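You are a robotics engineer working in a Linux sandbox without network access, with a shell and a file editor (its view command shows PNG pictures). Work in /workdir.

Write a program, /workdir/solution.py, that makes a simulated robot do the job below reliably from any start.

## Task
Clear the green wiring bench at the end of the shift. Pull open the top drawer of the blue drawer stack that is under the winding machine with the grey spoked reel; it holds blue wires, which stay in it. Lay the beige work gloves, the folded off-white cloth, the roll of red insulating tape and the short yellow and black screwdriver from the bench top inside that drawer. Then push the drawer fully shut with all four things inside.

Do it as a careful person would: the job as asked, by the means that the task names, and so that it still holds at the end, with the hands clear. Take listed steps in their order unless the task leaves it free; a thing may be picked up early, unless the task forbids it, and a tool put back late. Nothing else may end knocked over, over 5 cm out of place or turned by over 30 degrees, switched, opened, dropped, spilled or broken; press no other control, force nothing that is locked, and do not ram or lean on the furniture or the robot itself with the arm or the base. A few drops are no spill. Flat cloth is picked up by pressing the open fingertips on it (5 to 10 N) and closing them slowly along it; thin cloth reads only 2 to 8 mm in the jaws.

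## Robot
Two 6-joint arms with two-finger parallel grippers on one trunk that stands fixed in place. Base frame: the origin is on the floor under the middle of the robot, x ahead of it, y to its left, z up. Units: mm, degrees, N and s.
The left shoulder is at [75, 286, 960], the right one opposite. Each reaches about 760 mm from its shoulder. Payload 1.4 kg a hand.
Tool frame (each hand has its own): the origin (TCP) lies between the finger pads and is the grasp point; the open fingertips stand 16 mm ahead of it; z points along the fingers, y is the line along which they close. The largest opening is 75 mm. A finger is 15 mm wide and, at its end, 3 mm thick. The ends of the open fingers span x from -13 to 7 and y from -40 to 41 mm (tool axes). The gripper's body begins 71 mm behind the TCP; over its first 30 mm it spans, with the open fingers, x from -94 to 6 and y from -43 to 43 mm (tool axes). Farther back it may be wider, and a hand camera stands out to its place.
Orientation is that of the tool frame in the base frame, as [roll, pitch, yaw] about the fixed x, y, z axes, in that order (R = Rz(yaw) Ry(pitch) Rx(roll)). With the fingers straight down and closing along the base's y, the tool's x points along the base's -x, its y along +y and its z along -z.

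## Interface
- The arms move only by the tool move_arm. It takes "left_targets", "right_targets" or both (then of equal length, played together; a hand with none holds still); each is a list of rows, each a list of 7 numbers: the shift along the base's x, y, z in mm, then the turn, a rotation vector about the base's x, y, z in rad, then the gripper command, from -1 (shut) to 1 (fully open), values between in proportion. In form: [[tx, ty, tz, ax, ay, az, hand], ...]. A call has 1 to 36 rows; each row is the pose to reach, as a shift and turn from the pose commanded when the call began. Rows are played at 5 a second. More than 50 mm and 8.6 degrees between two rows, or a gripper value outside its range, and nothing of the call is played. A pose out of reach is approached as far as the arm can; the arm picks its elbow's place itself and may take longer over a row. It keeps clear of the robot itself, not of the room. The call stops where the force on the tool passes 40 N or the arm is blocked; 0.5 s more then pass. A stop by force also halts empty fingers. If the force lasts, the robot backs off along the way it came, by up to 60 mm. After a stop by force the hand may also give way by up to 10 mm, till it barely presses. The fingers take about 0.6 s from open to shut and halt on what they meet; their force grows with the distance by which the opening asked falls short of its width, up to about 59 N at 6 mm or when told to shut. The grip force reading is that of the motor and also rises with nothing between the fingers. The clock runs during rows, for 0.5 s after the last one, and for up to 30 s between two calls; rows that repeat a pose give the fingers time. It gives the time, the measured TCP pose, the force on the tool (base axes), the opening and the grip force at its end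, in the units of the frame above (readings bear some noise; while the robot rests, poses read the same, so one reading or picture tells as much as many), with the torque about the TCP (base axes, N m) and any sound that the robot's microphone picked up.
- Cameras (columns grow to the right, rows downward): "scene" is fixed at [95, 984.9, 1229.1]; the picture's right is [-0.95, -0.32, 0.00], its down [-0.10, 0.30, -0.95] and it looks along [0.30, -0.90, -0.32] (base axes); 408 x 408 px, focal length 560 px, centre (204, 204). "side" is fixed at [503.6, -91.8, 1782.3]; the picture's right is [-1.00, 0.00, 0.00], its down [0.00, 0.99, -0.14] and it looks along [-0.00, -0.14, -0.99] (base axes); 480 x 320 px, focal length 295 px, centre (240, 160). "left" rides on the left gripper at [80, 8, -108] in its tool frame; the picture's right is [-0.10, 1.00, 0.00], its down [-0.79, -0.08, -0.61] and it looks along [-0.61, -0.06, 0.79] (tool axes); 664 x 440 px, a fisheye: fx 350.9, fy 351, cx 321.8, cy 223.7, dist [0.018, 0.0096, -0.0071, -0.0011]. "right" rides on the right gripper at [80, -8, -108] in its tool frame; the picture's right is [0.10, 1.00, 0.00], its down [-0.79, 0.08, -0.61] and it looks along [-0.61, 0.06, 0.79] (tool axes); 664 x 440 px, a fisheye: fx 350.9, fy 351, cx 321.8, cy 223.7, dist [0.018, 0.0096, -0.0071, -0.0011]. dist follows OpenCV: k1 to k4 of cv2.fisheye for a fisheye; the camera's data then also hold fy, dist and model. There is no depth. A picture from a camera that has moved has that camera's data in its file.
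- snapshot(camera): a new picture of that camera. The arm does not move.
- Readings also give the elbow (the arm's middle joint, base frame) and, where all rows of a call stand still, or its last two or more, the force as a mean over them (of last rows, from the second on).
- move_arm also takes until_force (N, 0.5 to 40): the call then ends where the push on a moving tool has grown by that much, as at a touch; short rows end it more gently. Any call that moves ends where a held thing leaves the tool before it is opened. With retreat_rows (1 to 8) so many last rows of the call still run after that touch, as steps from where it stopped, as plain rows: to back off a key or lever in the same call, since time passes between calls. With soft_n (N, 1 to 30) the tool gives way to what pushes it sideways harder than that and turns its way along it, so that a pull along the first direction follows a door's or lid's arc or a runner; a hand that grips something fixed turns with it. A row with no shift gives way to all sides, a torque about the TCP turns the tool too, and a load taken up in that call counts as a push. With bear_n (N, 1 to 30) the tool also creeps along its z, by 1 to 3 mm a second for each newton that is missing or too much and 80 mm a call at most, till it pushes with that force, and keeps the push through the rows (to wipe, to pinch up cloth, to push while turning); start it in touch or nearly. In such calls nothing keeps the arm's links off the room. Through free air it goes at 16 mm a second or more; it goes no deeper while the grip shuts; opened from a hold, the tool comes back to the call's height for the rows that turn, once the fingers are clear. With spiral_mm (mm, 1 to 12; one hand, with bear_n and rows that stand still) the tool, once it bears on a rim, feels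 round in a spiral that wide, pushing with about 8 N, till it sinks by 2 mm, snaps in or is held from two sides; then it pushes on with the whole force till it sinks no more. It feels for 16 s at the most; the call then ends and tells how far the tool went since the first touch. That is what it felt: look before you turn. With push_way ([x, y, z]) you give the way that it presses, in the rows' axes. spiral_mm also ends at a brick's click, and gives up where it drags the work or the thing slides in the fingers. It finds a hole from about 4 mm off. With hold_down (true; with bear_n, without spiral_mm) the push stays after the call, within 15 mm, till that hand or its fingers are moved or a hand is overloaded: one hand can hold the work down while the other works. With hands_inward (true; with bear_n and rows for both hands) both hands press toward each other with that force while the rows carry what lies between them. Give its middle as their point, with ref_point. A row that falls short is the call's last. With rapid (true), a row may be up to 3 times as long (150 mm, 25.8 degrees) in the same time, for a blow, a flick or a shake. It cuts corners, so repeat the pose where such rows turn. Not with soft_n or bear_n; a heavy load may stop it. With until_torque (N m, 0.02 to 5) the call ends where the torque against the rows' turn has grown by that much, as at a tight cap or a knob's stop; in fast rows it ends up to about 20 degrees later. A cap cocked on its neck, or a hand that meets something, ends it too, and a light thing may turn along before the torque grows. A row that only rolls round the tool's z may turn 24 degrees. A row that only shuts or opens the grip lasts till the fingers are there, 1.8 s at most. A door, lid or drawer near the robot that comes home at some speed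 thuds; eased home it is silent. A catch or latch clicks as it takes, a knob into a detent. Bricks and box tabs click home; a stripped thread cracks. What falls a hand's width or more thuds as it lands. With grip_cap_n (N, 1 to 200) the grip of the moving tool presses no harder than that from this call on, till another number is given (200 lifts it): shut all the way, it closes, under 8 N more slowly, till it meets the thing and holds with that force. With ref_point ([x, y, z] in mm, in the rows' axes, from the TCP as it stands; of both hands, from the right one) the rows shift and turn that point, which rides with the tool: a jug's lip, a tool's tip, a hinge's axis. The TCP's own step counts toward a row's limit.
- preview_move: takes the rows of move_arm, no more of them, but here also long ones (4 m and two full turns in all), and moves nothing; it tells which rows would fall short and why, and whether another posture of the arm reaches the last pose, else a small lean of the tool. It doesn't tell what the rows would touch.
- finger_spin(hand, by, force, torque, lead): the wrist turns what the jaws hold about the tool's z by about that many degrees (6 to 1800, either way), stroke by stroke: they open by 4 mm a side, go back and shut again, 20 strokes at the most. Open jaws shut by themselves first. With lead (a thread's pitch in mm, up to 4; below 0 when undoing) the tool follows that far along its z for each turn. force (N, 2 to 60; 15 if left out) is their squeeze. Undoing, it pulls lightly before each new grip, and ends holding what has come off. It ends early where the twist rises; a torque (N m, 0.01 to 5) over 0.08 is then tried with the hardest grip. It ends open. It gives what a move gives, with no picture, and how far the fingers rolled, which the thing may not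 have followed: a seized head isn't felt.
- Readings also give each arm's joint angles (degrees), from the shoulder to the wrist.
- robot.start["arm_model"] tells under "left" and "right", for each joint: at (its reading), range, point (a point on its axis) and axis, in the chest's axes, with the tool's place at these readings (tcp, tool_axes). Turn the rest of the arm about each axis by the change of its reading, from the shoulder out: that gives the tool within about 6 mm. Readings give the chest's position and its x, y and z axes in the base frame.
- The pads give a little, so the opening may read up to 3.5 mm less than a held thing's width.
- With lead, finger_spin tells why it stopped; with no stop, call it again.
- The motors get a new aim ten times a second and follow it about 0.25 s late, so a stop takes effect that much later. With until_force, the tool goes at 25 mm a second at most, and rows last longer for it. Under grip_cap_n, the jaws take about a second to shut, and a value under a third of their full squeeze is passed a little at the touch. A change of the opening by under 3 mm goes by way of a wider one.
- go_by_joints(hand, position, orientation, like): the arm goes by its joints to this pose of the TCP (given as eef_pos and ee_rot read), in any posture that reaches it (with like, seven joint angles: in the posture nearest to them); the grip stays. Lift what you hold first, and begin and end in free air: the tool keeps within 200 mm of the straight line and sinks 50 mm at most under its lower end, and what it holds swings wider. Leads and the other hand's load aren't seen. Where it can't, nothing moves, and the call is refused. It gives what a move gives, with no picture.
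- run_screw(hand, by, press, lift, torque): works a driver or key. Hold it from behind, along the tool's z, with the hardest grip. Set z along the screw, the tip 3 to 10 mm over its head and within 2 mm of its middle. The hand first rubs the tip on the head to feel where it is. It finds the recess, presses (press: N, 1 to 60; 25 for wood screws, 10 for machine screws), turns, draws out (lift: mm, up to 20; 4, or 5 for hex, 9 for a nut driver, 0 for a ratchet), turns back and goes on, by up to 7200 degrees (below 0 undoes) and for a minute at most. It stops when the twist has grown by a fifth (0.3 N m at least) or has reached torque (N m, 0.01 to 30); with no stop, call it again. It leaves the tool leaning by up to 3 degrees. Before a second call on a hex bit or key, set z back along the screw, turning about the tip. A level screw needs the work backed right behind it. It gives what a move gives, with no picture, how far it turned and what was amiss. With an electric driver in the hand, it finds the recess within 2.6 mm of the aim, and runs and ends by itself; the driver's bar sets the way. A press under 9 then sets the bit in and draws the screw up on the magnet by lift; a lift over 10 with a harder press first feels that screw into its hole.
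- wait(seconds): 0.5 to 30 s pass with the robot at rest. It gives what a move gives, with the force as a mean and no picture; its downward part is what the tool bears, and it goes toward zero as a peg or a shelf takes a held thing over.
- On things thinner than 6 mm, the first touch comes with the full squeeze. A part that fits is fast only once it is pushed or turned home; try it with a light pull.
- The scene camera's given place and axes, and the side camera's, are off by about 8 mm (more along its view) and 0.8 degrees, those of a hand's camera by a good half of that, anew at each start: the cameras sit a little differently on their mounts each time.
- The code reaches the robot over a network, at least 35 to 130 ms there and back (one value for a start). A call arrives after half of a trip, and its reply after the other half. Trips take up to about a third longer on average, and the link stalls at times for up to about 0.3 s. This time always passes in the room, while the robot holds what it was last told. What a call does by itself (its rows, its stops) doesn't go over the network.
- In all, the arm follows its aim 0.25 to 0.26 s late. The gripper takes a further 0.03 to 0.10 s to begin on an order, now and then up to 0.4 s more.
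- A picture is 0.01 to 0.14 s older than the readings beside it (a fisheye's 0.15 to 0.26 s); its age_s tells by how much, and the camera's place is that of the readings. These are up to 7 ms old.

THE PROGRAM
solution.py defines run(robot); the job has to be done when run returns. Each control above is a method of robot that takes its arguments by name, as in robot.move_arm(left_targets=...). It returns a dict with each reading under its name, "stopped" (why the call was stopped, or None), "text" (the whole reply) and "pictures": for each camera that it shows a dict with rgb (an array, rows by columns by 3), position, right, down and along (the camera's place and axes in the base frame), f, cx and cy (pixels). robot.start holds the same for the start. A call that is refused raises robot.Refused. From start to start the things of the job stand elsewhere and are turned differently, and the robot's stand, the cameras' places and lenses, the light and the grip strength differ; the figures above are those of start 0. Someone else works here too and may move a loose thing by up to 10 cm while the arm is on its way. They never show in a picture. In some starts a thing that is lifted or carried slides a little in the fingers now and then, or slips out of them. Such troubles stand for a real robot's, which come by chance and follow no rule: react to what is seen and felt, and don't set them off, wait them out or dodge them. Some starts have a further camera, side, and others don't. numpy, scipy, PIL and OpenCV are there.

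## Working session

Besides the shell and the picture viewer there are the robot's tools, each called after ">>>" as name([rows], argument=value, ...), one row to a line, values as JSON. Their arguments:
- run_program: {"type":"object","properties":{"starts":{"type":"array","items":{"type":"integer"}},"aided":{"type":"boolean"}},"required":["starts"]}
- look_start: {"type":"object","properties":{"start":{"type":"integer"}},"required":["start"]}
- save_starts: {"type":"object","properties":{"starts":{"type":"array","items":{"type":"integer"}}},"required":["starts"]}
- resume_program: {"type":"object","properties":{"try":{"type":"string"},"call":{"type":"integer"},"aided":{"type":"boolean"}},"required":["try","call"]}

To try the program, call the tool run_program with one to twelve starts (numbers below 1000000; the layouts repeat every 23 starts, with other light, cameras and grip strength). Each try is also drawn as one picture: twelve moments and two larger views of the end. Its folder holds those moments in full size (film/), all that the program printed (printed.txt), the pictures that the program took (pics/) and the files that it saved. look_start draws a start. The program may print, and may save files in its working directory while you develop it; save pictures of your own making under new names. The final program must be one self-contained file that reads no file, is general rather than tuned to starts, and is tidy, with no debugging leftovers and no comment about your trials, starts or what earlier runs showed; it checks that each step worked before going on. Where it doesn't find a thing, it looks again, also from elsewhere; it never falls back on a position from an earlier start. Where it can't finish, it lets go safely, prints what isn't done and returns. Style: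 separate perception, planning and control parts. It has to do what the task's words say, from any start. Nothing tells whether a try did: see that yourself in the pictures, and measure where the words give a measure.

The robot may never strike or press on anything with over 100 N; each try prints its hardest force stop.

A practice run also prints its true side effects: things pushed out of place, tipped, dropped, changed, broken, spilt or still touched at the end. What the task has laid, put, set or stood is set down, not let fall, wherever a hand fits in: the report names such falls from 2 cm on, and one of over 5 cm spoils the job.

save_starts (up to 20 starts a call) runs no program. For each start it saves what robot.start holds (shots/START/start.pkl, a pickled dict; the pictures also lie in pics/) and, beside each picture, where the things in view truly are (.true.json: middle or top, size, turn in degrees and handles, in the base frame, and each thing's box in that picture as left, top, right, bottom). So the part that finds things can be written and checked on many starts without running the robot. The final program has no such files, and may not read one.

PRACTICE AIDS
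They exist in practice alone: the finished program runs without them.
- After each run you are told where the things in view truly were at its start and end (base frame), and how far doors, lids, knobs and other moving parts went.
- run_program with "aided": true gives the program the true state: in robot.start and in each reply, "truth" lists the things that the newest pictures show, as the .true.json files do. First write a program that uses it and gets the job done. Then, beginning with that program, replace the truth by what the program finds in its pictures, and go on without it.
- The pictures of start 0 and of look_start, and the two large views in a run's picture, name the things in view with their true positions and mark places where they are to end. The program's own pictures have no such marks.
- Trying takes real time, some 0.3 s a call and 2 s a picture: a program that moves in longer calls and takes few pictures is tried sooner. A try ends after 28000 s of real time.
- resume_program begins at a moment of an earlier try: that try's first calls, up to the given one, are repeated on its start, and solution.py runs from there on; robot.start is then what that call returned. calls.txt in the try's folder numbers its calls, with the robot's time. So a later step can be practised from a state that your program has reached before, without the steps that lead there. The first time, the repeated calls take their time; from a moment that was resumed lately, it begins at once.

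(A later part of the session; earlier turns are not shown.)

```bash
cd /workdir; cat src/c2_moves.py; cat src/x_dev.py
```

```text
# =============================================================================
# Planning: the moves of the job
# =============================================================================

HOVER = 35.0        # how far over a thing the last look at it is taken
# How to drag each thing: how far from its middle the fingers may press, the penalty for that,
# the height they press at, and the distance from the arm within which it can be grasped.
FETCHES = {"tape": ((0, 8, 16, 24), (0, 1, 3, 5), 12, 590), "screwdriver": ((-42, -35), (0, 2), 2, 590),
           "cloth": ((25, 35, 45, 53), (0, 0.3, 1, 2), 6, 620)}
# How much each thing in the drawer is shunned as ground for others, and from how far.
SHUNNED = {"gloves": (3, 20), "cloth": (2, 10), "wires": (10, 16), "tape": (1, 10), "screwdriver": (2, 6),
           "bump": (4, 10)}
CORNER = (-216, -85, EDGE, 70)      # of the drawer, beside the gloves; it is kept free for the screwdriver


@dataclass
class Plan:
    """Key poses of the tool for one move."""
    poses: list
    cost: float


def shortfall(value, wanted):
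    return np.maximum(1 - value / wanted, 0) ** 2


def least_gaps(room, arm, p, R, step, *hand):
    """For each of some rows of key poses, the least gap to the room at steps along it."""
    keys = np.arange(p.shape[1])
    blend = np.maximum(1 - np.abs(np.arange(0, keys[-1] + 0.1, step)[:, None] - keys), 0)
    drawn = blend @ np.broadcast_to(room.drawn, keys.shape)
    q = arm.postures(blend @ p, tool_axes(blend @ R[..., 2], blend @ R[..., 1]))[0]
    states, index = np.unique(np.c_[np.vstack(q), np.tile(drawn, len(q))].round(5), axis=0, return_inverse=True)
    gaps = replace(room, drawn=states[:, 6]).clearance(arm, states[:, :6], *hand)
    return np.where(arm.joint_room(q).min(1) > 0.04, gaps[index].reshape(len(q), -1).min(1), -np.inf)


def cheapest(room, arm, points, axes, cost, opening, tips_back, load=NO_LOAD, least_gap=8.0, spare=(20, 50)):
    """The best of many candidates that the arm can do, or None.

    points and axes hold a list of key poses; each has a value for every candidate.
    An arm that is nearly stretched moves roughly; spare tells how much reach must and should be left.
    """
    p = np.stack([np.broadcast_to(point, (len(cost), 3)) for point in points], 1)
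    R = np.stack([np.broadcast_to(one, (len(cost), 3, 3)) for one in axes], 1)
    q, left = arm.postures(p, R)
    left, joints = left.min(1), arm.joint_room(q).min(1)
    cost = cost + 4 * shortfall(joints, 0.35) + 3 * shortfall(left - spare[1] + 30, 30)
    order = np.array([i for i in np.argsort(cost) if joints[i] > 0.05 and left[i] > spare[0]], int)
    best = None
    for some in np.split(order, np.r_[60, 200, 500:len(order):1000]):
        if not len(some) or best and cost[some[0]] > best.cost:
            break
        for step in (1, 0.25):      # the key poses first, then the ways between them
            gaps = least_gaps(room, arm, p[some], R[some], step, opening, load, tips_back)
            some, gaps = some[gaps >= least_gap], gaps[gaps >= least_gap]
            if not len(some):
                break
        total = cost[some] + 8 * shortfall(gaps, 35)
        if len(some) and (not best or total.min() < best.cost):
            i = some[np.argmin(total)]
            best = Plan([Pose(*pose) for pose in zip(p[i], R[i])], total.min())
    return best


def feasible(room, arm, pose, opening):
    """Whether the fingers can be set down at a pose."""
    return bool(cheapest(room, arm, [pose.p], [pose.R], np.zeros(1), opening, 13 * UP, least_gap=2, spare=(4, 0)))


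def plan_escape(room, arm, pose, opening):
    """A short step, backward if that can be, that gets the hand out of a tight place."""
    shifts = 45 * unit(np.stack(grid(*[(-1, -0.5, 0, 0.5, 1)] * 3), -1))
    return cheapest(room, arm, [pose.p + shifts / 2, pose.p + shifts], [pose.R] * 2, shifts @ pose.R[:, 2] / 15,
                    opening, 0 * UP, least_gap=-25, spare=(5, 0))


def sideways(swing, tilt, flip):
    """Orientations that point into the bench and close across a bar that runs along it."""
    way = np.stack([np.sin(swing), -np.cos(swing) * np.cos(tilt), -np.cos(swing) * np.sin(tilt)], -1)
    return tool_axes(way, flip[:, None] * np.cross(way, ALONG))


def tips_over(point, axes, height):
    """TCP positions that put the fingers' ends over a point, their lowest corner at a height."""
    corner = 10 * np.abs(axes[..., 2, 0])
    return point * [1, 1, 0] + (height + corner)[..., None] * UP - axes @ TIP


def plan_drawer(room, arm, goal=0):
    """Key poses at the handle: well clear of it, before it, on it from where it is until it is out by goal,
    and before it again. Pressing it home takes some more reach."""
    x, swing, tilt, more, flip, lift = grid((-35, 0, 35), degrees(-45, 45, 15), degrees(10, 59, 7),
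                                            degrees(0, 50, 10), (-1, 1), (60, 30, 0) if room.drawn > 100 else [0])
    stations = room.drawn + np.array([0, 0, 0, 0.5, 1, 1]) * (goal - room.drawn)
    axes = [sideways(swing, tilt + more * y / max(*stations, PULLS[-1]), flip) for y in stations]
    points = [x[:, None] * ALONG + y * OUT + HANDLE * UP for y in stations]
    for end in (0, 1, -1):
        points[end] = points[end] - np.interp(stations[end], (0, 200), (55, 40)) * axes[end][..., 2]
    points[0] = points[0] + lift[:, None] * UP
    cost = 1.5 * swing ** 2 + (x / 70) ** 2 + 3 * (tilt - 0.4) ** 2 + more ** 2 + (lift.max() - lift) / 20
    return cheapest(replace(room, drawn=stations), arm, points, axes, cost, 20, 0 * UP,
                    least_gap=4 if goal else 2, spare=(20, 50) if goal else (10, 66))


def plan_pull(room, arm):
    """The plan that draws the drawer out far, but not so far that the arm gets into a tight place."""
    best = None
    for goal in PULLS:
        penalty = (PULLS[0] - goal) / 15
        plan = plan_drawer(room, arm, goal) if not best or penalty < best.cost else None
        if plan and (not best or plan.cost + penalty < best.cost):
            best = Plan(plan.poses, plan.cost + penalty)
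    return best


def plan_slide(room, arm, goal):
    """Key poses as at the handle, but for a grip from above on one of the drawer's side walls."""
    side, y, tilt, flip = grid((-1, 1), np.arange(60, 161, 20), degrees(-30, 30, 10), (-1, 1))
    axes = tool_axes(np.stack([0 * tilt, -np.sin(tilt), -np.cos(tilt)], -1), flip[:, None] * ALONG)
    stations = room.drawn + np.array([0, 0, 0, 0.5, 1, 1]) * (goal - room.drawn)
    on = np.stack([side * WALL[0], y - min(room.drawn, goal), np.full_like(y, WALL[1] - 10)], -1)
    points = [on + station * OUT - back * axes[..., 2] for station, back in zip(stations, (150, 58, 0, 0, 0, 58))]
    return cheapest(replace(room, drawn=stations), arm, points, [axes] * 6, 3 * tilt ** 2, FULL_OPENING, 0 * UP)


def handle_opening(pose):
    """The steeper the tool, the less room its inner finger has behind the handle."""
    return float(np.interp(-pose.R[2, 2], (0.7, 0.92), (56, 36)))


def overhang(gloves):
    """The point near the middle of the gloves where they stand out farthest toward the bench's edge."""
    points = trace(np.vstack([gloves.outline, gloves.outline[:1]]))
    points = points[np.abs(points[:, 0] - gloves.middle[0]) < 17]
    return points[np.argmax(points[:, 1])]


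def plan_gloves(room, arm, gloves, wires):
    """Key poses that take the gloves by their overhang and lay them at the drawer's back.

    They are: before the gloves, on them, lifted, carried along, carried out, lowered past the
    bench's edge, standing on the floor, laid down, drawn back from under them, and clear.
    """
    swing, tilt, flip, carry, steep, place, back, gap = grid(
        degrees(-30, 30, 10), degrees(2, 14, 3), (-1, 1), degrees(5, 45, 10), degrees(42, 58, 8),
        (-5, 15, 35, 55), (45, 33), (40, 25, 12))
    askew = wrap(bearing(gloves.axis), np.pi)
    level = sideways(swing, tilt, flip)
    carried, hanging = (sideways(swing - askew, slope, flip) for slope in (carry, steep))
    on = np.array([overhang(gloves)[0], EDGE + 18, TOP + 13])
    x = (place + (on - gloves.middle) @ heading(askew))[:, None] * ALONG
    high = -10 * OUT + (TOP + 175) * UP
    out = x + (EDGE + gap + GLOVES_SPAN * np.cos(steep))[:, None] * OUT
    y = np.clip(wires[2] - 105, 18, 50)
    down = x + [0, y + 30, 653]
    points = [on - back[:, None] * level[..., 2], on, on[0] * ALONG + high, x + high, out + 935 * UP, out + 835 * UP,
              x + [0, y, 750], down, down + 20 * OUT - 10 * hanging[..., 2],
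              down + 20 * OUT - 60 * hanging[..., 2] + 110 * UP]
    axes = [level, level, sideways(swing, (tilt + carry) / 2, flip), carried] + [hanging] * 6
    cost = 3 * swing ** 2 + 20 * (tilt - 0.09) ** 2 + carry ** 2 + 2 * (steep - 0.73)
    cost += (55 - place) / 50 + (45 - back) / 20 + 3 * shortfall(gap, 40)
    return cheapest(room, arm, points, axes, cost, 62, 14 * OUT, least_gap=2, spare=(10, 50))


def from_above(on, axes, back):
    """TCP positions on the way to some: where the camera has them in view, just over them, and on them."""
    return [on + HOVER * UP - back[:, None] * axes[..., 2], on + HOVER * UP, on]


def plan_grasp(room, arm, thing, tilt):
    """Key poses that lead round a small thing from above; the fingers close across it, if it is long."""
    long = thing.shape.symmetry > 0
    azimuths = bearing(thing.axis) + np.array([0, np.pi]) if long else degrees(0, 350, 10)
    azimuth, side, back = grid(azimuths, degrees(-15, 15, 5) if long else [0], (70, 120))
    axes = turn(side[:, None] * heading(azimuth)) @ leaning(azimuth, tilt)
    opening = grasp_opening(thing)
    on = tips_over(thing.middle + 7 * axes[..., 2], axes, TOP + opening / 2 * np.abs(axes[:, 2, 1]))
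    cost = 3 * (np.abs(tilt) - 0.3) ** 2 + 40 * side ** 2 - back / 100 + 1.2
    return cheapest(room, arm, from_above(on, axes, back), [axes] * 3, cost, opening, 13 * UP)


def grasp_opening(thing):
    return min(np.ptp(thing.shape.corners[:, 1]) + 24, FULL_OPENING)


def plan_pinch(room, arm, cloth):
    """Key poses that lead on to an edge of the cloth from above, with the outer finger a little lower."""
    side, along, tilt, flip, back = grid(range(4), (-25, -12, 0, 12, 25), degrees(-30, 30, 7.5), (-1, 1), (70, 120))
    first, second = cloth.outline[side.astype(int)], cloth.outline[side.astype(int) - 1]
    edge = unit(second - first)
    outward = np.cross(UP, edge)
    way = edge * np.sin(tilt)[:, None] - UP * np.cos(tilt)[:, None] - 0.09 * outward
    axes = tool_axes(way, flip[:, None] * outward)
    on = tips_over((first + second) / 2 + along[:, None] * edge - 11 * outward, axes, TOP + 3)
    cost = 4 * tilt ** 2 + (along / 35) ** 2 + 1.5 * (1 - outward[:, 1]) - back / 100 + 1.2
    return cheapest(room, arm, from_above(on, axes, back), [axes] * 3, cost, FULL_OPENING, 10 * UP)


def plan_drag(room, arm, thing, spots, penalties, shifts):
    """Key poses that set the shut fingers on one of some spots and slide a thing by one of some shifts."""
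    sweeps = thing.outline + 5 * UP + np.linspace(0, 1, 7)[:, None, None, None] * shifts[:, None]
    gaps = np.min([box_distance(sweeps, box) for box in MACHINES + room.things], 0).min(-1)
    shifts = shifts[np.all(gaps >= np.minimum(gaps[0] - 1, 4), 0)]
    if not len(shifts):
        return None
    shifts = shifts[np.argsort(np.linalg.norm(shifts, axis=1))[:6]]
    spot, shift, aside, tilt, roll = grid(range(len(spots)), range(len(shifts)), degrees(-20, 20, 10),
                                          degrees(15, 65, 5), np.radians([-105, -90, -75, 0, 75, 90, 105]))
    spots, penalties, shifts = spots[spot.astype(int)], penalties[spot.astype(int)], shifts[shift.astype(int)]
    axes = leaning(bearing(spots - arm.foot) + aside, tilt, roll)
    on = tips_over(spots, axes, spots[:, 2])
    cost = 3 * tilt ** 2 + penalties + np.linalg.norm(shifts, axis=1) / 60
    points = from_above(on, axes, np.full(len(on), 100)) + [on + shifts, on + shifts + 60 * UP]
    return cheapest(room, arm, points, [axes] * 5, cost, 0, 10 * UP, least_gap=3, spare=(6, 44))


def plan_fetch(room, arm, name, thing):
    """A drag that brings a thing that is too far for a grasp toward the arm."""
    offsets, penalties, height, reach = FETCHES[name]
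    spots = thing.middle + np.outer(offsets, unit((arm.foot - thing.middle) * [1, 1, 0])) + height * UP
    shifts = level_grid((-240, 240, -40, 240), 0, 20).reshape(-1, 3)
    near = arm.distance(thing.middle + shifts) < min(reach, arm.distance(thing.middle) - 30)
    shifts = shifts[near & (thing.middle[1] + shifts[:, 1] < EDGE - 40)]
    return plan_drag(room, arm, thing, spots, np.array(penalties), shifts)


def plan_nudge(room, arm, gloves, wires):
    """A drag that makes the gloves stand out over the bench's edge, at a place where the arm can take them."""
    for along in (0, 30, -30, 60, -60, 100, -100):
        shift = along * ALONG + (EDGE + 19 - overhang(gloves)[1]) * OUT
        if plan_gloves(room, arm, gloves.shifted(shift), wires):
            plan = plan_drag(room, arm, gloves, gloves.middle + 24 * UP[None], np.zeros(1), shift[None])
            if plan:
                return plan
    return None


def crowding(spots, radius, boxes):
    """How much a disc at each spot would lie on what is in the drawer; that is given as pairs of name and box."""
    total = np.zeros(spots.shape[:-1])
    for name, box in boxes:
        weight, distance = SHUNNED[name]
        total += weight * np.clip(1 - box_distance(spots, (*box[:4], 0, 2 * TOP)) / (radius + distance), 0, 1.5)
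    return total


def plan_set_down(room, arm, thing, grip, shunned, leeway=0.0):
    """Key poses over and on a free or at least even spot of the drawer for a thing that was gripped at the pose grip.

    The way down slants in under the bench's edge. A plan that is made well ahead needs some leeway.
    """
    x, y, spin, lean = grid(np.arange(-170, 171, 20), np.arange(30, room.drawn - 90, 15),
                            degrees(0, 345, 15), degrees(-16, 16, 16))
    on = np.stack([x, y, grip.p[2] - TOP + FLOOR + 20 * np.abs(lean)], -1)
    spins = turn((spin[:, None] - bearing(grip.R[:, 1])) * UP)
    axes = spins @ grip.R @ turn(lean[:, None] * OUT)
    fits = arm.postures(on, axes)[1] > 0
    on, spins, axes, lean = on[fits], spins[fits], axes[fits], lean[fits]
    fingers = np.outer((-0.5, 0, 0.5), grasp_opening(thing) * grip.R[:, 1])
    outline = np.vstack([trace((thing.outline - grip.p) * [1, 1, 0], step=14), fingers])
    spots = on[:, None] + outline @ np.swapaxes(spins, 1, 2)
    margin = -box_distance(spots, np.add(open_floor(room.drawn), (0, 0, -30, -30, 0, 0))).max(1)
    crowded = crowding(spots, 0, shunned)
    cost = crowded.mean(1) + 3 * crowded.max(1) - 2 * crowded.min(1) + 20 * shortfall(margin, 16) + 12 * lean ** 2
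    if thing.shape.symmetry:        # laid along the runners, it cannot roll to the wires
        cost += (spins @ thing.axis)[:, 0] ** 2 * (0.5 + 2 * crowded.max(1))
    return cheapest(room, arm, [on + (TOP + 55 - FLOOR) * UP + 52 * OUT, on], [axes] * 2, cost, FULL_OPENING, 10 * UP,
                    least_gap=8 + leeway, spare=(12 + leeway, 50))


def plan_transfer(room, arm, thing, shunned):
    """The grasp that is best together with the setting down that can follow it."""
    grasps = [plan_grasp(room, arm, thing, tilt) for tilt in degrees(-35, 35, 7)]
    best = None
    for grasp in sorted(filter(None, grasps), key=lambda plan: plan.cost):
        if best and grasp.cost + 1.5 > best.cost:
            break
        set_down = plan_set_down(room, arm, thing, grasp.poses[-1], shunned, 5)
        if set_down and (not best or grasp.cost + set_down.cost < best.cost):
            best = Plan(grasp.poses, grasp.cost + set_down.cost)
    return best


def plan_spread(room, arm, grip, laid):
    """Key poses that lay the hanging cloth flat: high, its end on the ground, half way, and down."""
    x, y, angle, flip, tilt, more = grid(np.arange(-145, 126, 15), np.arange(50, room.drawn - 120, 25),
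                                         degrees(0, 330, 30), (-1, 1), degrees(0, 40, 5), degrees(0, 15, 15))
    middle, forward = np.stack([x, y, np.full_like(x, FLOOR + 26)], -1), heading(angle)
    upper, lower = (tool_axes(leaning(bearing(middle - arm.foot), slope)[..., 2], flip[:, None] * forward)
                    for slope in (tilt + more, tilt))
    end = middle - forward * HANG / 2
    points = [middle + (HANG + 139) * UP, end + HANG * UP,
              end + 0.6 * HANG * (forward + UP), end + 0.9 * HANG * forward + 25 * UP]
    cost = crowding(middle, 50, [(name, box) for name, box in laid.items() if name != "gloves"])
    if "gloves" in laid:    # on them it leaves most of the floor free
        cost += np.linalg.norm((middle - box_middle(laid["gloves"]))[:, :2], axis=1) / 40
    cost += 2 * (np.sum(lower[..., 2] * forward, 1) + 0.26) ** 2 + more + 0.5 * np.sin(2 * angle) ** 2
    cost += 5 * (upper[:, 2, 0] - grip.R[2, 0]) ** 2
    return cheapest(room, arm, points, [upper, upper, lower, lower], cost, 40, 10 * UP, least_gap=4, spare=(10, 50))


def plan_passage(room, arm, start, goal, point, opening, load):
    """A pose at a point that lies well on the way between two postures."""
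    azimuth, tilt, roll = grid(degrees(0, 330, 30), degrees(0, 45, 15), degrees(0, 345, 15))
    axes = leaning(azimuth, tilt, roll)
    q = arm.postures(point, axes)[0]
    return cheapest(room, arm, [point], [axes], (travel(start, q) + travel(q, goal)) / 60, opening, 0 * UP, load)


def clear_of_fingers(rays):
    """Whether some directions from a hand's camera, in tool axes, show in its picture past the open fingers."""
    pitch, aside = np.arctan2(-rays[..., 0], rays[..., 2]), np.abs(rays[..., 1])
    return (pitch > 0.08) & (aside < 0.68) & ((pitch < 0.52) | (aside < 0.18) & (pitch < 0.95))


def plan_view(room, arm, area, height, near, used=()):
    """A pose close to the posture near from which the hand's camera sees a level area, away from used places."""
    targets = np.stack(grid(np.linspace(*area[:2], 6), np.linspace(*area[2:4], 5), [height + 5]), -1)
    azimuth, tilt, distance, roll = grid(degrees(0, 330, 30), degrees(5, 53, 16), (260, 330, 400, 480),
                                         degrees(0, 345, 15))
    sights = leaning(azimuth, tilt, roll)
    eyes = targets.mean(0) - distance[:, None] * sights[..., 2]
    axes = sights @ turn(0.32 * OUT)
    points = eyes - axes @ CAMERA
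    seen = clear_of_fingers(unit(targets - eyes[:, None]) @ axes)
    seen &= ~hidden(targets + 0 * eyes[:, None], eyes[:, None], bench_solids(room.drawn))
    cost = 10 * (1 - seen.mean(1)) + 2 * tilt ** 2 + distance / 400 + travel(near, arm.postures(points, axes)[0]) / 500
    cost += sum(10 * shortfall(np.linalg.norm(points - place, axis=1), 200) for place in used)
    return cheapest(room, arm, [points], [axes], cost, FULL_OPENING, 0 * UP, least_gap=25)




import pickle, time, traceback
np.set_printoptions(precision=1, suppress=True, linewidth=220)
REC=[]
def T(truth,name):
    for t in truth or []:
        if name in t['name'] and 'centre' in t: return t
def true_base(truth):
    D=T(truth,'drawer'); a=unit(D['axis']); h=np.array(D['handles'][0])-a*D['now']; h[2]=0
    return Pose(h,np.array([[a[1],-a[0],0],a,UP]).T).inverse()
def tplace(t,B,n):
    c=B.out(t['centre'])
    if n=='screwdriver': ax=unit((c-B.out(t['handles'][0]))*[1,1,0]); return np.r_[(c-22*ax)[:2],bearing(ax)]
    if n=='cloth': o=B.out(t['corners']); return np.r_[c[:2],bearing(o[1]-o[0])]
    return np.r_[c[:2],bearing(B.R@heading(np.radians(t['yaw']))) if n=='gloves' else 0]
class Spy:
    """logs calls and records pictures"""
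    def __init__(s,robot):
        s.r=robot; s.start=robot.start; s.Refused=robot.Refused; s.last=robot.start; s.n=0; s.job=None
        s.truth={}; s.keep(robot.start); s.base=true_base(s.truth.values()) if T(s.truth.values(),'drawer') else None
    def keep(s,r):
        for t in r.get('truth') or []:
            if 'centre' in t: s.truth[t['name']]=t
        s.wires=[t for t in r.get('truth') or [] if t['name']=='motor wire' and t['centre'][2]<700] or getattr(s,'wires',[])
    def move_arm(s,**k):
        r=s.r.move_arm(**k); s.last=r; s.n+=1; s.keep(r)
        side='left' if 'left_targets' in k else 'right'; B=s.job.base
        rows=k[side+'_targets']; p=B@read_tool(r,side)
        F=np.array(r.get(side+'_mean force',r[side+'_ft_force']))
        ex=[a+':'+str(b)[:60] for a,b in r.items() if not a.startswith(('left_','right_','chest')) and a not in ('text','truth','pictures','clock','stopped','stops so far') and "allow" not in a and "stopped" not in a]
        print(f"{'!' if r['stopped'] or ex else ' '} #{s.n} {r['clock']:.0f}s {side[0]} n{len(rows)} d={B.R@rows[-1][:3]} p={p.p} F={B.R@F} o={r[side+'_opening']} g={r[side+'_grasp_force']:.0f}",(r["stopped"] or "")[:90],*ex)
        return r
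    def snapshot(s,camera):
        r=s.r.snapshot(camera=camera); s.n+=1; s.keep(r); s.shot=r
        return r
    def __getattr__(s,k): return getattr(s.r,k)
def show(spy,name):
    t=T(spy.truth.values(),name); B=spy.base
    if not t or not B: return ''
    if name=='cloth': return f"true {B.out(t['centre'])} top {t['top_z']} open {t['lies_open']}"
    return f"true {B.out(t['centre'])} tilt {t['tilt']} {t['foot_top_z']}"
def wrapm(cls,name,after=None,before=None):
    f=getattr(cls,name)
    def g(self,*a,**k):
        if before: before(self,*a,**k)
        r=f(self,*a,**k)
        if after: after(self,r,*a,**k)
        return r
    setattr(cls,name,g)
def _look_before(self,hand,*a): self._pre=(hand.pose,hand.doubt,self.drawn)
def _look(self,p,hand,*a):
    spy=self.robot; D=T(spy.truth.values(),'drawer')
    REC.append(dict(n=spy.n,cam=hand.side,pic=spy.shot['pictures'][hand.side],truth=list(spy.truth.values()),tool=self._pre[0],doubt=self._pre[1],drawn=self._pre[2],opening=hand.opening,things={k:(t.pose.p,t.pose.R) for k,t in self.things.items()},error=p.error,held=hand.held))
    REC[-1]['tool']=(self._pre[0].p,self._pre[0].R); REC[-1]['read']=(hand.read.p,hand.read.R); REC[-1]['zeros']=hand.arm.zeros.copy()
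    print(f"  look {len(REC)-1} #{spy.n} {hand.side[0]} at {hand.pose.p.round()} fits {FITS[0]} d {np.degrees(p.error[:3])} {p.error[3:]} sum {np.degrees(hand.error(hand.read)[:3])} {hand.error(hand.read)[3:]} drawn {self.drawn:.1f}",D['now'] if D else '')
def _sight(self,found,p,names):
    spy=self.robot; out=''
    for n in found:
        th=self.things[n]; me=np.r_[th.middle[:2],bearing(th.axis)]; out+=f' {n} ({me[0]:.0f} {me[1]:.0f} {np.degrees(me[2]):.0f})'
        t=T(spy.truth.values(),n)
        if t and spy.base: e=me-tplace(t,spy.base,n); out+=' e(%.0f %.0f %.0f)'%(e[0],e[1],np.degrees(wrap(e[2],th.shape.symmetry or 1e-9)))
    print('    sight',out,'' if len(names)>1 or found else 'NOT '+names[0])
wrapm(Worker,'look',_look,_look_before); wrapm(Worker,'sight',_sight)
wrapm(Hand,'press',lambda s,r,*a,**k:print('    press','%.1f'%r,s.pose.p,'aim',s.aim.p))
wrapm(Hand,'grip',lambda s,r,n,*a,**k:print('    grip',n,s.opening))
wrapm(Job,'put_away',lambda s,r,n:print('   laid',n,np.round(s.laid[n][:4]),show(s.robot,n)),lambda s,n:print('==',n,'#%d'%s.robot.n,s.robot.last['clock']))
for _n in ('open_drawer','slide_drawer','shut_drawer','drag','search_bench','search_drawer'): wrapm(Job,_n,None,lambda s,*a,_n=_n,**k:print('--',_n,*a[:1],'#%d'%s.robot.n))
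FITS=[0]
def _logf(name,fmt):
    f=globals()[name]
    def g(*a,**k):
        r=f(*a,**k); fmt(r,*a); return r
    globals()[name]=g
_logf('align',lambda r,*a:FITS.__setitem__(0,r[1]))
def _area(p,n,d):
    return top_view(p,TELLTALES[n][0],np.add(open_floor(d,12)[:4],(0,0,-50,0)),FLOOR+12,bench_solids(d))[1].sum()*16
SPY=[]
def _wires():
    s=SPY[0]; D=T(s.truth.values(),'drawer')
    return ' '.join('(%.0f %.0f t%.0f)'%(*(s.base.out(t['centre'])-D['now']*OUT)[:2],t['tilt']) for t in s.wires) if s.base else ''
_logf('find_in_drawer',lambda r,p,n,d:print('    in drawer',n,p and _area(p,n,d),r and np.round(r[:4]),_wires()))
_logf('still_there',lambda r,*a:print('    still',r))
DEPTH=[0]
def _plan(name):
    f=globals()[name]
    def g(room,arm,*a,**k):
        DEPTH[0]+=1; r=f(room,arm,*a,**k); DEPTH[0]-=1
        if r and not DEPTH[0]: print('   ',name,'%.1f'%r.cost,*(['>%.0f'%np.degrees(bearing(r.poses[-1].R@a[1].R.T@a[0].axis))] if name=='plan_set_down' else []),'s%.0f'%min(arm.postures(P.p,P.R)[1] for P in r.poses),np.r_[r.poses[-1].p.round(),round(90-abs(np.degrees(wrap(bearing(r.poses[-1].R[:,1])+np.pi/2,np.pi))))],np.degrees(arm.posture(r.poses[-1])).round())
        return r
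    globals()[name]=g
for _n in ('plan_pull','plan_slide','plan_drawer','plan_gloves','plan_transfer','plan_pinch','plan_drag','plan_set_down','plan_spread'): _plan(_n)
_init=Worker.__init__
def _init2(self,robot):
    robot.job=self; SPY[:]=[robot]; _init(self,robot); print('base',self.base.p,np.degrees(bearing(self.base.R[:,0])).round(1),robot.base and robot.base.p)
Worker.__init__=_init2
_run=run
def run(robot):
    spy=Spy(robot); pickle.dump(robot.start,open('start.pkl','wb'))
    with open('log.txt','w') as f, contextlib.redirect_stdout(f):
        try: _run(spy); print('clock',spy.last['clock'],'calls',spy.n)
        except Exception: print(traceback.format_exc())
        finally: pickle.dump(REC,open('rec.pkl','wb'))
    print(*[l for l in open('log.txt') if l[0] not in ' -=b'][-14:],sep='')
```

```bash
cd /workdir; cat src/b1_picture.py src/b2_bench.py src/b4_eyes.py
```

```text
# =============================================================================
# Perception: pictures, and fitting known edges to them
# =============================================================================

def ramp(value, zero, one):
    return np.clip((value - zero) / (one - zero), 0, 1)


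def sample(image, pixels):
    """Values of an image at pixels (column, row) of any array shape; nan outside it."""
    flat = np.nan_to_num(pixels.reshape(-1, 2), nan=-9.0)
    return ndimage.map_coordinates(image, flat.T[::-1], order=1, cval=np.nan).reshape(pixels.shape[:-1])


def hues(rgb):
    """Brightness, and the logarithms of red and of blue against green."""
    rgb = cv2.GaussianBlur(np.asarray(rgb, np.float32), (0, 0), 0.8) + 4
    return rgb[..., 1], np.log(rgb[..., 0] / rgb[..., 1]), np.log(rgb[..., 2] / rgb[..., 1])


def given_pose(data):
    axes = Rotation.from_matrix(np.array([data["right"], data["down"], data["along"]], float).T)
    return Pose(np.array(data["position"], float), axes.as_matrix())


class Camera:
    """A camera's lens, and its colour cast as the greys of its first picture show it."""

    def __init__(self, data):
        self.focal = np.array([data["f"], data.get("fy", data["f"])])
        self.middle = np.array([data["cx"], data["cy"]]) - 0.5
        self.bend = np.r_[np.array(data["dist"])[::-1], 1.0] if "dist" in data else None
        light, red, blue = hues(data["rgb"])
        self.cast = np.array([0.0, -0.05])
        for reach in (0.16, 0.1, 0.07):
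            grey = (np.hypot(red - self.cast[0], blue - self.cast[1]) < reach) & (light > 60) & (light < 235)
            if grey.sum() > 500:
                self.cast = np.array([np.median(red[grey]), np.median(blue[grey])])

    def pixels(self, seen):
        """Pixels of points in the camera's frame; nan for those behind the lens."""
        if self.bend is None:
            plane = seen[..., :2] / np.where(seen[..., 2:] > 1, seen[..., 2:], np.nan)
        else:
            radius = np.linalg.norm(seen[..., :2], axis=-1, keepdims=True) + 1e-9
            angle = np.arctan2(radius, seen[..., 2:])
            angle = np.where(angle < 1.5, angle, np.nan)
            plane = seen[..., :2] / radius * angle * np.polyval(self.bend, angle ** 2)
        return plane * self.focal + self.middle

    def colour_maps(self, rgb):
        """How much each pixel looks like each material."""
        light, red, blue = hues(rgb)
        red, blue = red - self.cast[0], blue - self.cast[1]
        warmth = red - blue
        green = ramp(red, -0.12, -0.28) * ramp(blue, 0.02, -0.10)
        shade = light / np.median(light[green > 0.8] if np.sum(green > 0.8) > 500 else light)
        plain = ramp(red, -0.14, -0.05) * ramp(blue, 0.08, 0.04) * ramp(warmth, 0.30, 0.20)
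        beige = ramp(warmth, 0.15, 0.23) * ramp(warmth, 0.52, 0.44) * ramp(red, -0.02, 0.04) * ramp(blue, -0.07, -0.11)
        white = plain * ramp(shade, 0.6, 0.85)
        return {
            "green": green, "grey": plain, "white": white, "beige": beige,
            "pale": np.maximum(white, beige), "ground": np.maximum(green, 0.7 * white),
            "blue": ramp(red, -0.20, -0.45) * ramp(blue, 0.08, 0.18),
            "violet": ramp(blue + 0.3 * red, 0.12, 0.26),
            "wood": ramp(warmth, 0.18, 0.44) * ramp(red, -0.05, 0.05) * ramp(red, 0.55, 0.40),
            "red": ramp(red, 0.20, 0.40) * ramp(blue, -0.32, -0.20),
            "yellow": ramp(-blue - 1.7 * red, 0.06, 0.22) * ramp(red, -0.12, -0.02) * ramp(blue, -0.28, -0.42),
            "cream": plain * ramp(warmth, 0.035, 0.075) * ramp(warmth, 0.22, 0.16) * ramp(shade, 0.6, 0.8),
            "dark": -1.5 * np.log(light),
        }


class Picture:
    """A picture as colour maps, with the camera's pose.

    That is off from the given one by an error: a turn about a pivot and a shift,
    which are expected to be as large as spread tells. align() finds the error.
    """

    def __init__(self, camera, rgb, given, pivot, spread):
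        self.camera, self.given, self.pivot, self.spread = camera, given, pivot, spread
        self.error = np.zeros(6)
        self.maps = camera.colour_maps(rgb)

    @property
    def pose(self):
        return self.placed(self.error)

    def placed(self, error):
        swing = turn(error[:3])
        return Pose(self.pivot + swing @ (self.given.p - self.pivot) + error[3:], swing @ self.given.R)

    def project(self, points):
        return self.camera.pixels(self.pose.into(points))

    def look_up(self, material, points):
        return sample(self.maps[material], self.project(points))

    def blank_out(self, bodies):
        """Forget what the picture shows where some convex bodies are."""
        mask = np.zeros(self.maps["dark"].shape, np.uint8)
        for body in bodies:
            pixels = self.project(trace(silhouette(body, self.pose.p)))
            cv2.fillPoly(mask, [pixels[np.isfinite(pixels[:, 0])].astype(np.int32)], 1)
        mask = cv2.dilate(mask, np.ones((9, 9), np.uint8)) > 0
        for image in self.maps.values():
            image[mask] = np.nan


def box_corners(box):
    return np.array(list(itertools.product(box[:2], box[2:4], box[4:])), float)


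def rings(centres, radii, axis):
    """Points round an axis; their hull is a cylinder or the like."""
    circle = heading(degrees(0, 350, 10)) @ tool_axes(axis, np.array([0.3, 0.5, 0.7])).T
    return (np.asarray(centres, float)[:, None] + np.reshape(radii, (-1, 1, 1)) * circle).reshape(-1, 3)


def silhouette(body, eye):
    """The closed outline of the hull of some points as seen from eye, clockwise."""
    way = np.clip(eye, body.min(0), body.max(0)) - eye
    seen = (body - eye) @ tool_axes(way if way.any() else body.mean(0) - eye, np.array([0.3, 0.5, 0.7]))
    hull = cv2.convexHull((seen[:, :2] / seen[:, 2:]).astype(np.float32), returnPoints=False).ravel()
    return body[np.r_[hull, hull[0]]]


def trace(line, lead=0.0, step=2.0):
    """Evenly spaced points along a line of straight pieces."""
    lengths = np.r_[0, np.cumsum(np.linalg.norm(np.diff(line, axis=0), axis=1))]
    marks = np.arange(0.3, lengths[-1] - 0.2, step) + lead
    return np.stack([np.interp(marks, lengths, column) for column in line.T], -1)


def hidden(points, eye, boxes):
    """Whether one of some boxes stands between the eye and each point."""
    rays = np.where(np.abs(points - eye) < 1e-6, 1e-6, points - eye)
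    covered = np.zeros(points.shape[:-1], bool)
    for box in boxes:
        low, high = (np.array(box[0::2]) + 2.5 - eye) / rays, (np.array(box[1::2]) - 2.5 - eye) / rays
        covered |= np.minimum(low, high).max(-1).clip(0) < np.maximum(low, high).min(-1).clip(None, 1)
    return covered


@dataclass
class Border:
    """A line that has a material on its right as it is seen (or, with a sign of -1, on its left)."""
    line: np.ndarray
    material: str
    sign: int = 1
    loose: bool = False


class Edges:
    """Points on the borders that a picture should show.

    Where they show depends on a state: a level move (x, y, turn about a pivot)
    of the loose borders, followed by the picture's error.
    """

    def __init__(self, picture, borders, solids, pivot):
        self.picture, self.pivot = picture, pivot
        points, ahead = (np.vstack([trace(border.line, lead) for border in borders]) for lead in (0.0, 0.1))
        owners = np.repeat(np.arange(len(borders)), [len(trace(border.line)) for border in borders])
        pixels = picture.project(points)
        keep = np.flatnonzero(np.all(np.abs(pixels - picture.camera.middle) < picture.camera.middle + 30, 1))
        keep = keep[np.unique(np.c_[owners[keep], pixels[keep] // 6], axis=0, return_index=True)[1]]
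        keep = keep[~hidden(points[keep], picture.pose.p, solids)]
        self.points, self.ahead, self.owners = points[keep], ahead[keep], owners[keep]
        self.materials, self.signs, self.loose = (np.array([getattr(border, field) for border in borders])[self.owners]
                                                  for field in ("material", "sign", "loose"))

    def pixels(self, points, state):
        moved = level_pose(self.pivot + [*state[:2], 0], state[2]).out(points - self.pivot)
        seen = self.picture.placed(state[3:]).into(np.where(self.loose[:, None], moved, points))
        return self.picture.camera.pixels(seen)

    def measure(self, state, reach):
        """How the points move across their borders with the state, and how much
        like its border the picture looks at each whole offset from each point."""
        pixels = self.pixels(self.points, state)
        normals = unit(self.pixels(self.ahead, state) - pixels) @ [[0, -1], [1, 0]]
        steps = np.array([0.5, 0.5, 1e-3, 1e-3, 1e-3, 1e-3, 0.5, 0.5, 0.5])
        moved = np.array([self.pixels(self.points, state + step) for step in np.diag(steps)])
        jacobian = np.nan_to_num(np.sum((moved - pixels) * normals, -1).T / steps)
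        spots = pixels[:, None] + np.arange(-reach - 3, reach + 4)[:, None] * normals[:, None]
        profiles = np.zeros(spots.shape[:2])
        for material in set(self.materials):
            mine = self.materials == material
            profiles[mine] = sample(self.picture.maps[material], spots[mine]) * self.signs[mine, None]
        responses = ndimage.correlate1d(profiles, [0.25, 0.35, 0.4, 0, -0.4, -0.35, -0.25], axis=1)[:, 3:-3]
        return jacobian, np.nan_to_num(responses).clip(0, 1)

    def search(self, spread, reach=80):
        """The state that fits best among many likely ones, drawn ever closer round the best so far."""
        jacobian, responses = self.measure(np.zeros(9), reach)
        rng, best = np.random.default_rng(0), np.zeros((1, 9))
        for count, width, blur, keep in ((5000, 1.1, 7, 25), (120, 0.35, 4, 12), (150, 0.15, 2.5, 1)):
            tries = (best[:, None] + width * rng.normal(size=(len(best), count, 9))).reshape(-1, 9) * spread.any(0)
            offsets = np.clip(np.rint(tries @ (jacobian @ spread).T).astype(int) + reach, 0, 2 * reach)
            blurred = ndimage.gaussian_filter1d(responses, blur, axis=1, mode="constant")
            votes = blurred[np.arange(len(jacobian)), offsets].sum(1) * np.exp(-0.012 * np.sum(tries ** 2, 1))
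            best = tries[np.argsort(-votes)[:keep]]
        return spread @ best[0]

    def misses(self, state, reach):
        """The Jacobian, how far each border lies from its point in pixels, and how far to trust that."""
        jacobian, responses = self.measure(state, reach)
        offsets = np.arange(-reach, reach + 1)
        peaks = np.argmax(responses * np.exp(-0.5 * (offsets / reach) ** 2), 1)
        near = responses ** 2 * (np.abs(offsets - offsets[peaks, None]) <= 2)
        misses = near @ offsets / (near.sum(1) + 1e-9)
        strong = (responses[np.arange(len(peaks)), peaks] > 0.35) & (np.abs(offsets[peaks]) < reach)
        return jacobian, misses, strong / (1 + (2 * misses / reach) ** 2)


def align(pictures, model, solids=(), freedom=(0, 0, 0), pivot=np.zeros(3)):
    """Fit the borders that model(eye) gives to some pictures, and set the pictures' errors.

    The loose borders may move by about as much as freedom tells. Returns their move
    (x, y, turn) and how many points fit on the fixed borders and on the loose ones.
    """
    views = [Edges(picture, model(picture.pose.p), solids, pivot) for picture in pictures]
    spread = linalg.block_diag(np.diag(freedom), *(picture.spread for picture in pictures))
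    columns = [np.r_[0:3, 3 + 6 * i:9 + 6 * i] for i in range(len(views))]
    states = [view.search(spread[np.ix_(mine, mine)]) for view, mine in zip(views, columns)]
    for reach in (14, 10, 7, 5, 4, 4):
        normal, pull, fits = np.eye(len(spread)), np.zeros(len(spread)), np.zeros(2, int)
        for view, mine, state in zip(views, columns, states):
            jacobian, misses, trust = view.misses(state, reach)
            rows = jacobian @ spread[mine] * trust[:, None] / EDGE_NOISE
            normal += rows.T @ rows
            pull += rows.T @ ((misses + jacobian @ state) * trust / EDGE_NOISE)
            fits += np.bincount(view.loose[trust > 0.6], minlength=2)
        solution = spread @ np.linalg.solve(normal, pull)
        states = [solution[mine] for mine in columns]
    for picture, state in zip(pictures, states):
        picture.error = state[3:]
    return states[0][:3], fits


# =============================================================================
# Perception: the gripper and the bench
# =============================================================================

def finger_line(side, opening):
    """The outline of a finger in the tool frame, clockwise as the hand's camera sees it."""
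    return (FINGER * [1, side, 1] + [0, side * opening / 2, 0])[::side]


def gripper_bodies(opening):
    half = opening / 2 + 27
    return [finger_line(-1, opening), finger_line(1, opening), box_corners((-94, 8, -half, half, -101, -58))]


def find_mount(camera, data, tool, opening):
    """The pose of a hand's camera in the tool frame, from where it shows the fingers."""
    given = tool.inverse() @ given_pose(data)
    picture = Picture(camera, data["rgb"], given, given.p, MOUNT_SPREAD)
    align([picture], lambda eye: [Border(finger_line(side, opening), "dark") for side in (-1, 1)])
    return picture.pose


def bench_solids(drawn):
    reels = [(x - radius, x + radius, back, front, z - radius, z + radius) for x, z, radius, back, front in REELS]
    return FURNITURE[:2] + MACHINES + reels + [moved_box(box, drawn * OUT) for box in DRAWER]


def bench_bodies(drawn):
    """Convex parts of the bench: points, a material, whether that is their own (1)
    or the one round them (-1), and whether they belong to the top drawer."""
    bar = rings(np.outer([-1, 1], BAR[0] * ALONG), BAR[1], ALONG)
    bodies = [(box_corners(MAT), "green", 1, False), (box_corners(BOARD), "wood", 1, False),
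              (box_corners(MACHINES[0]), "green", -1, False), (box_corners(MACHINES[1]), "green", -1, False),
              (rings([FLANGE[:3]], FLANGE[3], OUT), "wood", 1, False), (box_corners(STACK), "blue", 1, False),
              (box_corners(DRAWER[0]) + drawn * OUT, "blue", 1, True),
              (box_corners(LABELS[0]) + drawn * OUT, "blue", -1, True), (bar + [0, drawn, HANDLE], "blue", -1, True)]
    for drop in np.arange(3) * HANDLES[1]:
        bodies += [(box_corners(LABELS[1]) - drop * UP, "blue", -1, False),
                   (bar + (HANDLES[0] - drop) * UP, "blue", -1, False)]
    return bodies


def borders_of(bodies):
    """The model of some convex bodies that align() takes."""
    return lambda eye: [Border(silhouette(points, eye), *rest) for points, *rest in bodies]


def guess_bench(pictures):
    """The bench's pose in the pictures' frame to a few centimetres, by trying all against patches of colour."""
    def patch(xs, ys, zs, material, sign):
        return np.array(list(itertools.product(xs, ys, zs)), float), material, sign

    along = np.arange(-800, 250, 100)
    patches = [patch(along, [-50, -110], [800], "green", 1), patch(along, [10, 50], [800], "green", -1),
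               patch([-300, -200, -100, 0, 100, 190, -620, -720], [-225], [820], "green", -1),
               patch([-400, -470, -540], [-190, -420], [800], "green", 1),
               patch([-190, -120, 120, 190], [-38], [700, 600, 500], "blue", 1),
               patch([-270, -350, -450], [-38], [700, 600, 500], "blue", -1),
               patch([-290, -228, -166], [-252], [940, 1000, 1060], "wood", 1)]
    weights = [1.0 if picture.camera.bend is None else 0.5 for picture in pictures]
    maps = [{name: cv2.GaussianBlur(np.nan_to_num(picture.maps[name]), (0, 0), 2 / weight ** 2)
             for name in ("green", "blue", "wood")} for picture, weight in zip(pictures, weights)]

    def scores(places):
        total = np.zeros(len(places))
        cos, sin = np.cos(places[:, 2:]), np.sin(places[:, 2:])
        for points, material, sign in patches:
            x, y, z = points.T
            world = np.stack([places[:, :1] + cos * x - sin * y, places[:, 1:2] + sin * x + cos * y, z + 0 * cos], -1)
            for picture, colours, weight in zip(pictures, maps, weights):
                total += sign * weight * np.nansum(sample(colours[material], picture.project(world)), 1)
        return total

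    places = np.stack(grid(np.arange(100, 900, 50), np.arange(-700, 701, 50), degrees(-20, 200, 7.5)), -1)
    in_front = np.sin(places[:, 2]) * places[:, 0] - np.cos(places[:, 2]) * places[:, 1]
    places = places[(in_front > 200) & (np.hypot(places[:, 0], places[:, 1]) < 950)]
    around = np.stack(grid(*[(-1, 0, 1)] * 3), -1) * [50, 50, 0.13]
    for keep, scale in ((40, 0.5), (10, 0.25), (4, 0.12), (1, 0.0)):
        places = places[np.argsort(-scores(places))[:keep]]
        places = np.unique((places[:, None] + scale * around).reshape(-1, 3), axis=0)
    return level_pose([*places[0, :2], 0], places[0, 2])


# =============================================================================
# Perception: the cameras
# =============================================================================

class Eyes:
    """The robot's cameras, and where those of the hands sit on their grippers."""

    def __init__(self, robot):
        self.robot = robot
        start, shots = robot.start, robot.start["pictures"]
        self.cameras = {name: Camera(shot) for name, shot in shots.items()}
        self.mounts = {side: find_mount(self.cameras[side], shots[side], read_tool(start, side),
                                        start[f"{side}_opening"]) for side in SIDES}

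    def shoot(self, name):
        return self.robot.snapshot(camera=name)["pictures"][name]

    def fixed_picture(self, name, shot, base):
        given = base @ given_pose(shot)
        return Picture(self.cameras[name], shot["rgb"], given, given.p, FIXED_SPREAD)

    def hand_picture(self, side, shot, tool, opening, spread=HAND_SPREAD):
        """The picture of a hand that is taken to be at the pose tool."""
        picture = Picture(self.cameras[side], shot["rgb"], self.mounts[side], tool.p, spread)
        picture.blank_out(gripper_bodies(opening))
        picture.given = tool @ picture.given
        return picture

    def find_base(self, shots, readings):
        """The robot's base frame in the bench frame, or None if the bench does not show well."""
        def pictures(base):
            return [self.hand_picture(name, shot, base @ read_tool(readings, name), readings[f"{name}_opening"])
                    if name in SIDES else self.fixed_picture(name, shot, base) for name, shot in shots.items()]

        model = borders_of([(*body[:3], True) for body in bench_bodies(0)])
        base = guess_bench(pictures(level_pose(np.zeros(3), 0))).inverse()
        for freedom in ((25, 25, 0.05), (15, 15, 0.03)):
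            move, fits = align(pictures(base), model, bench_solids(0), freedom)
            base = level_pose([*move[:2], 0], move[2]).inverse() @ base
        return base if fits.sum() > 500 else None
```

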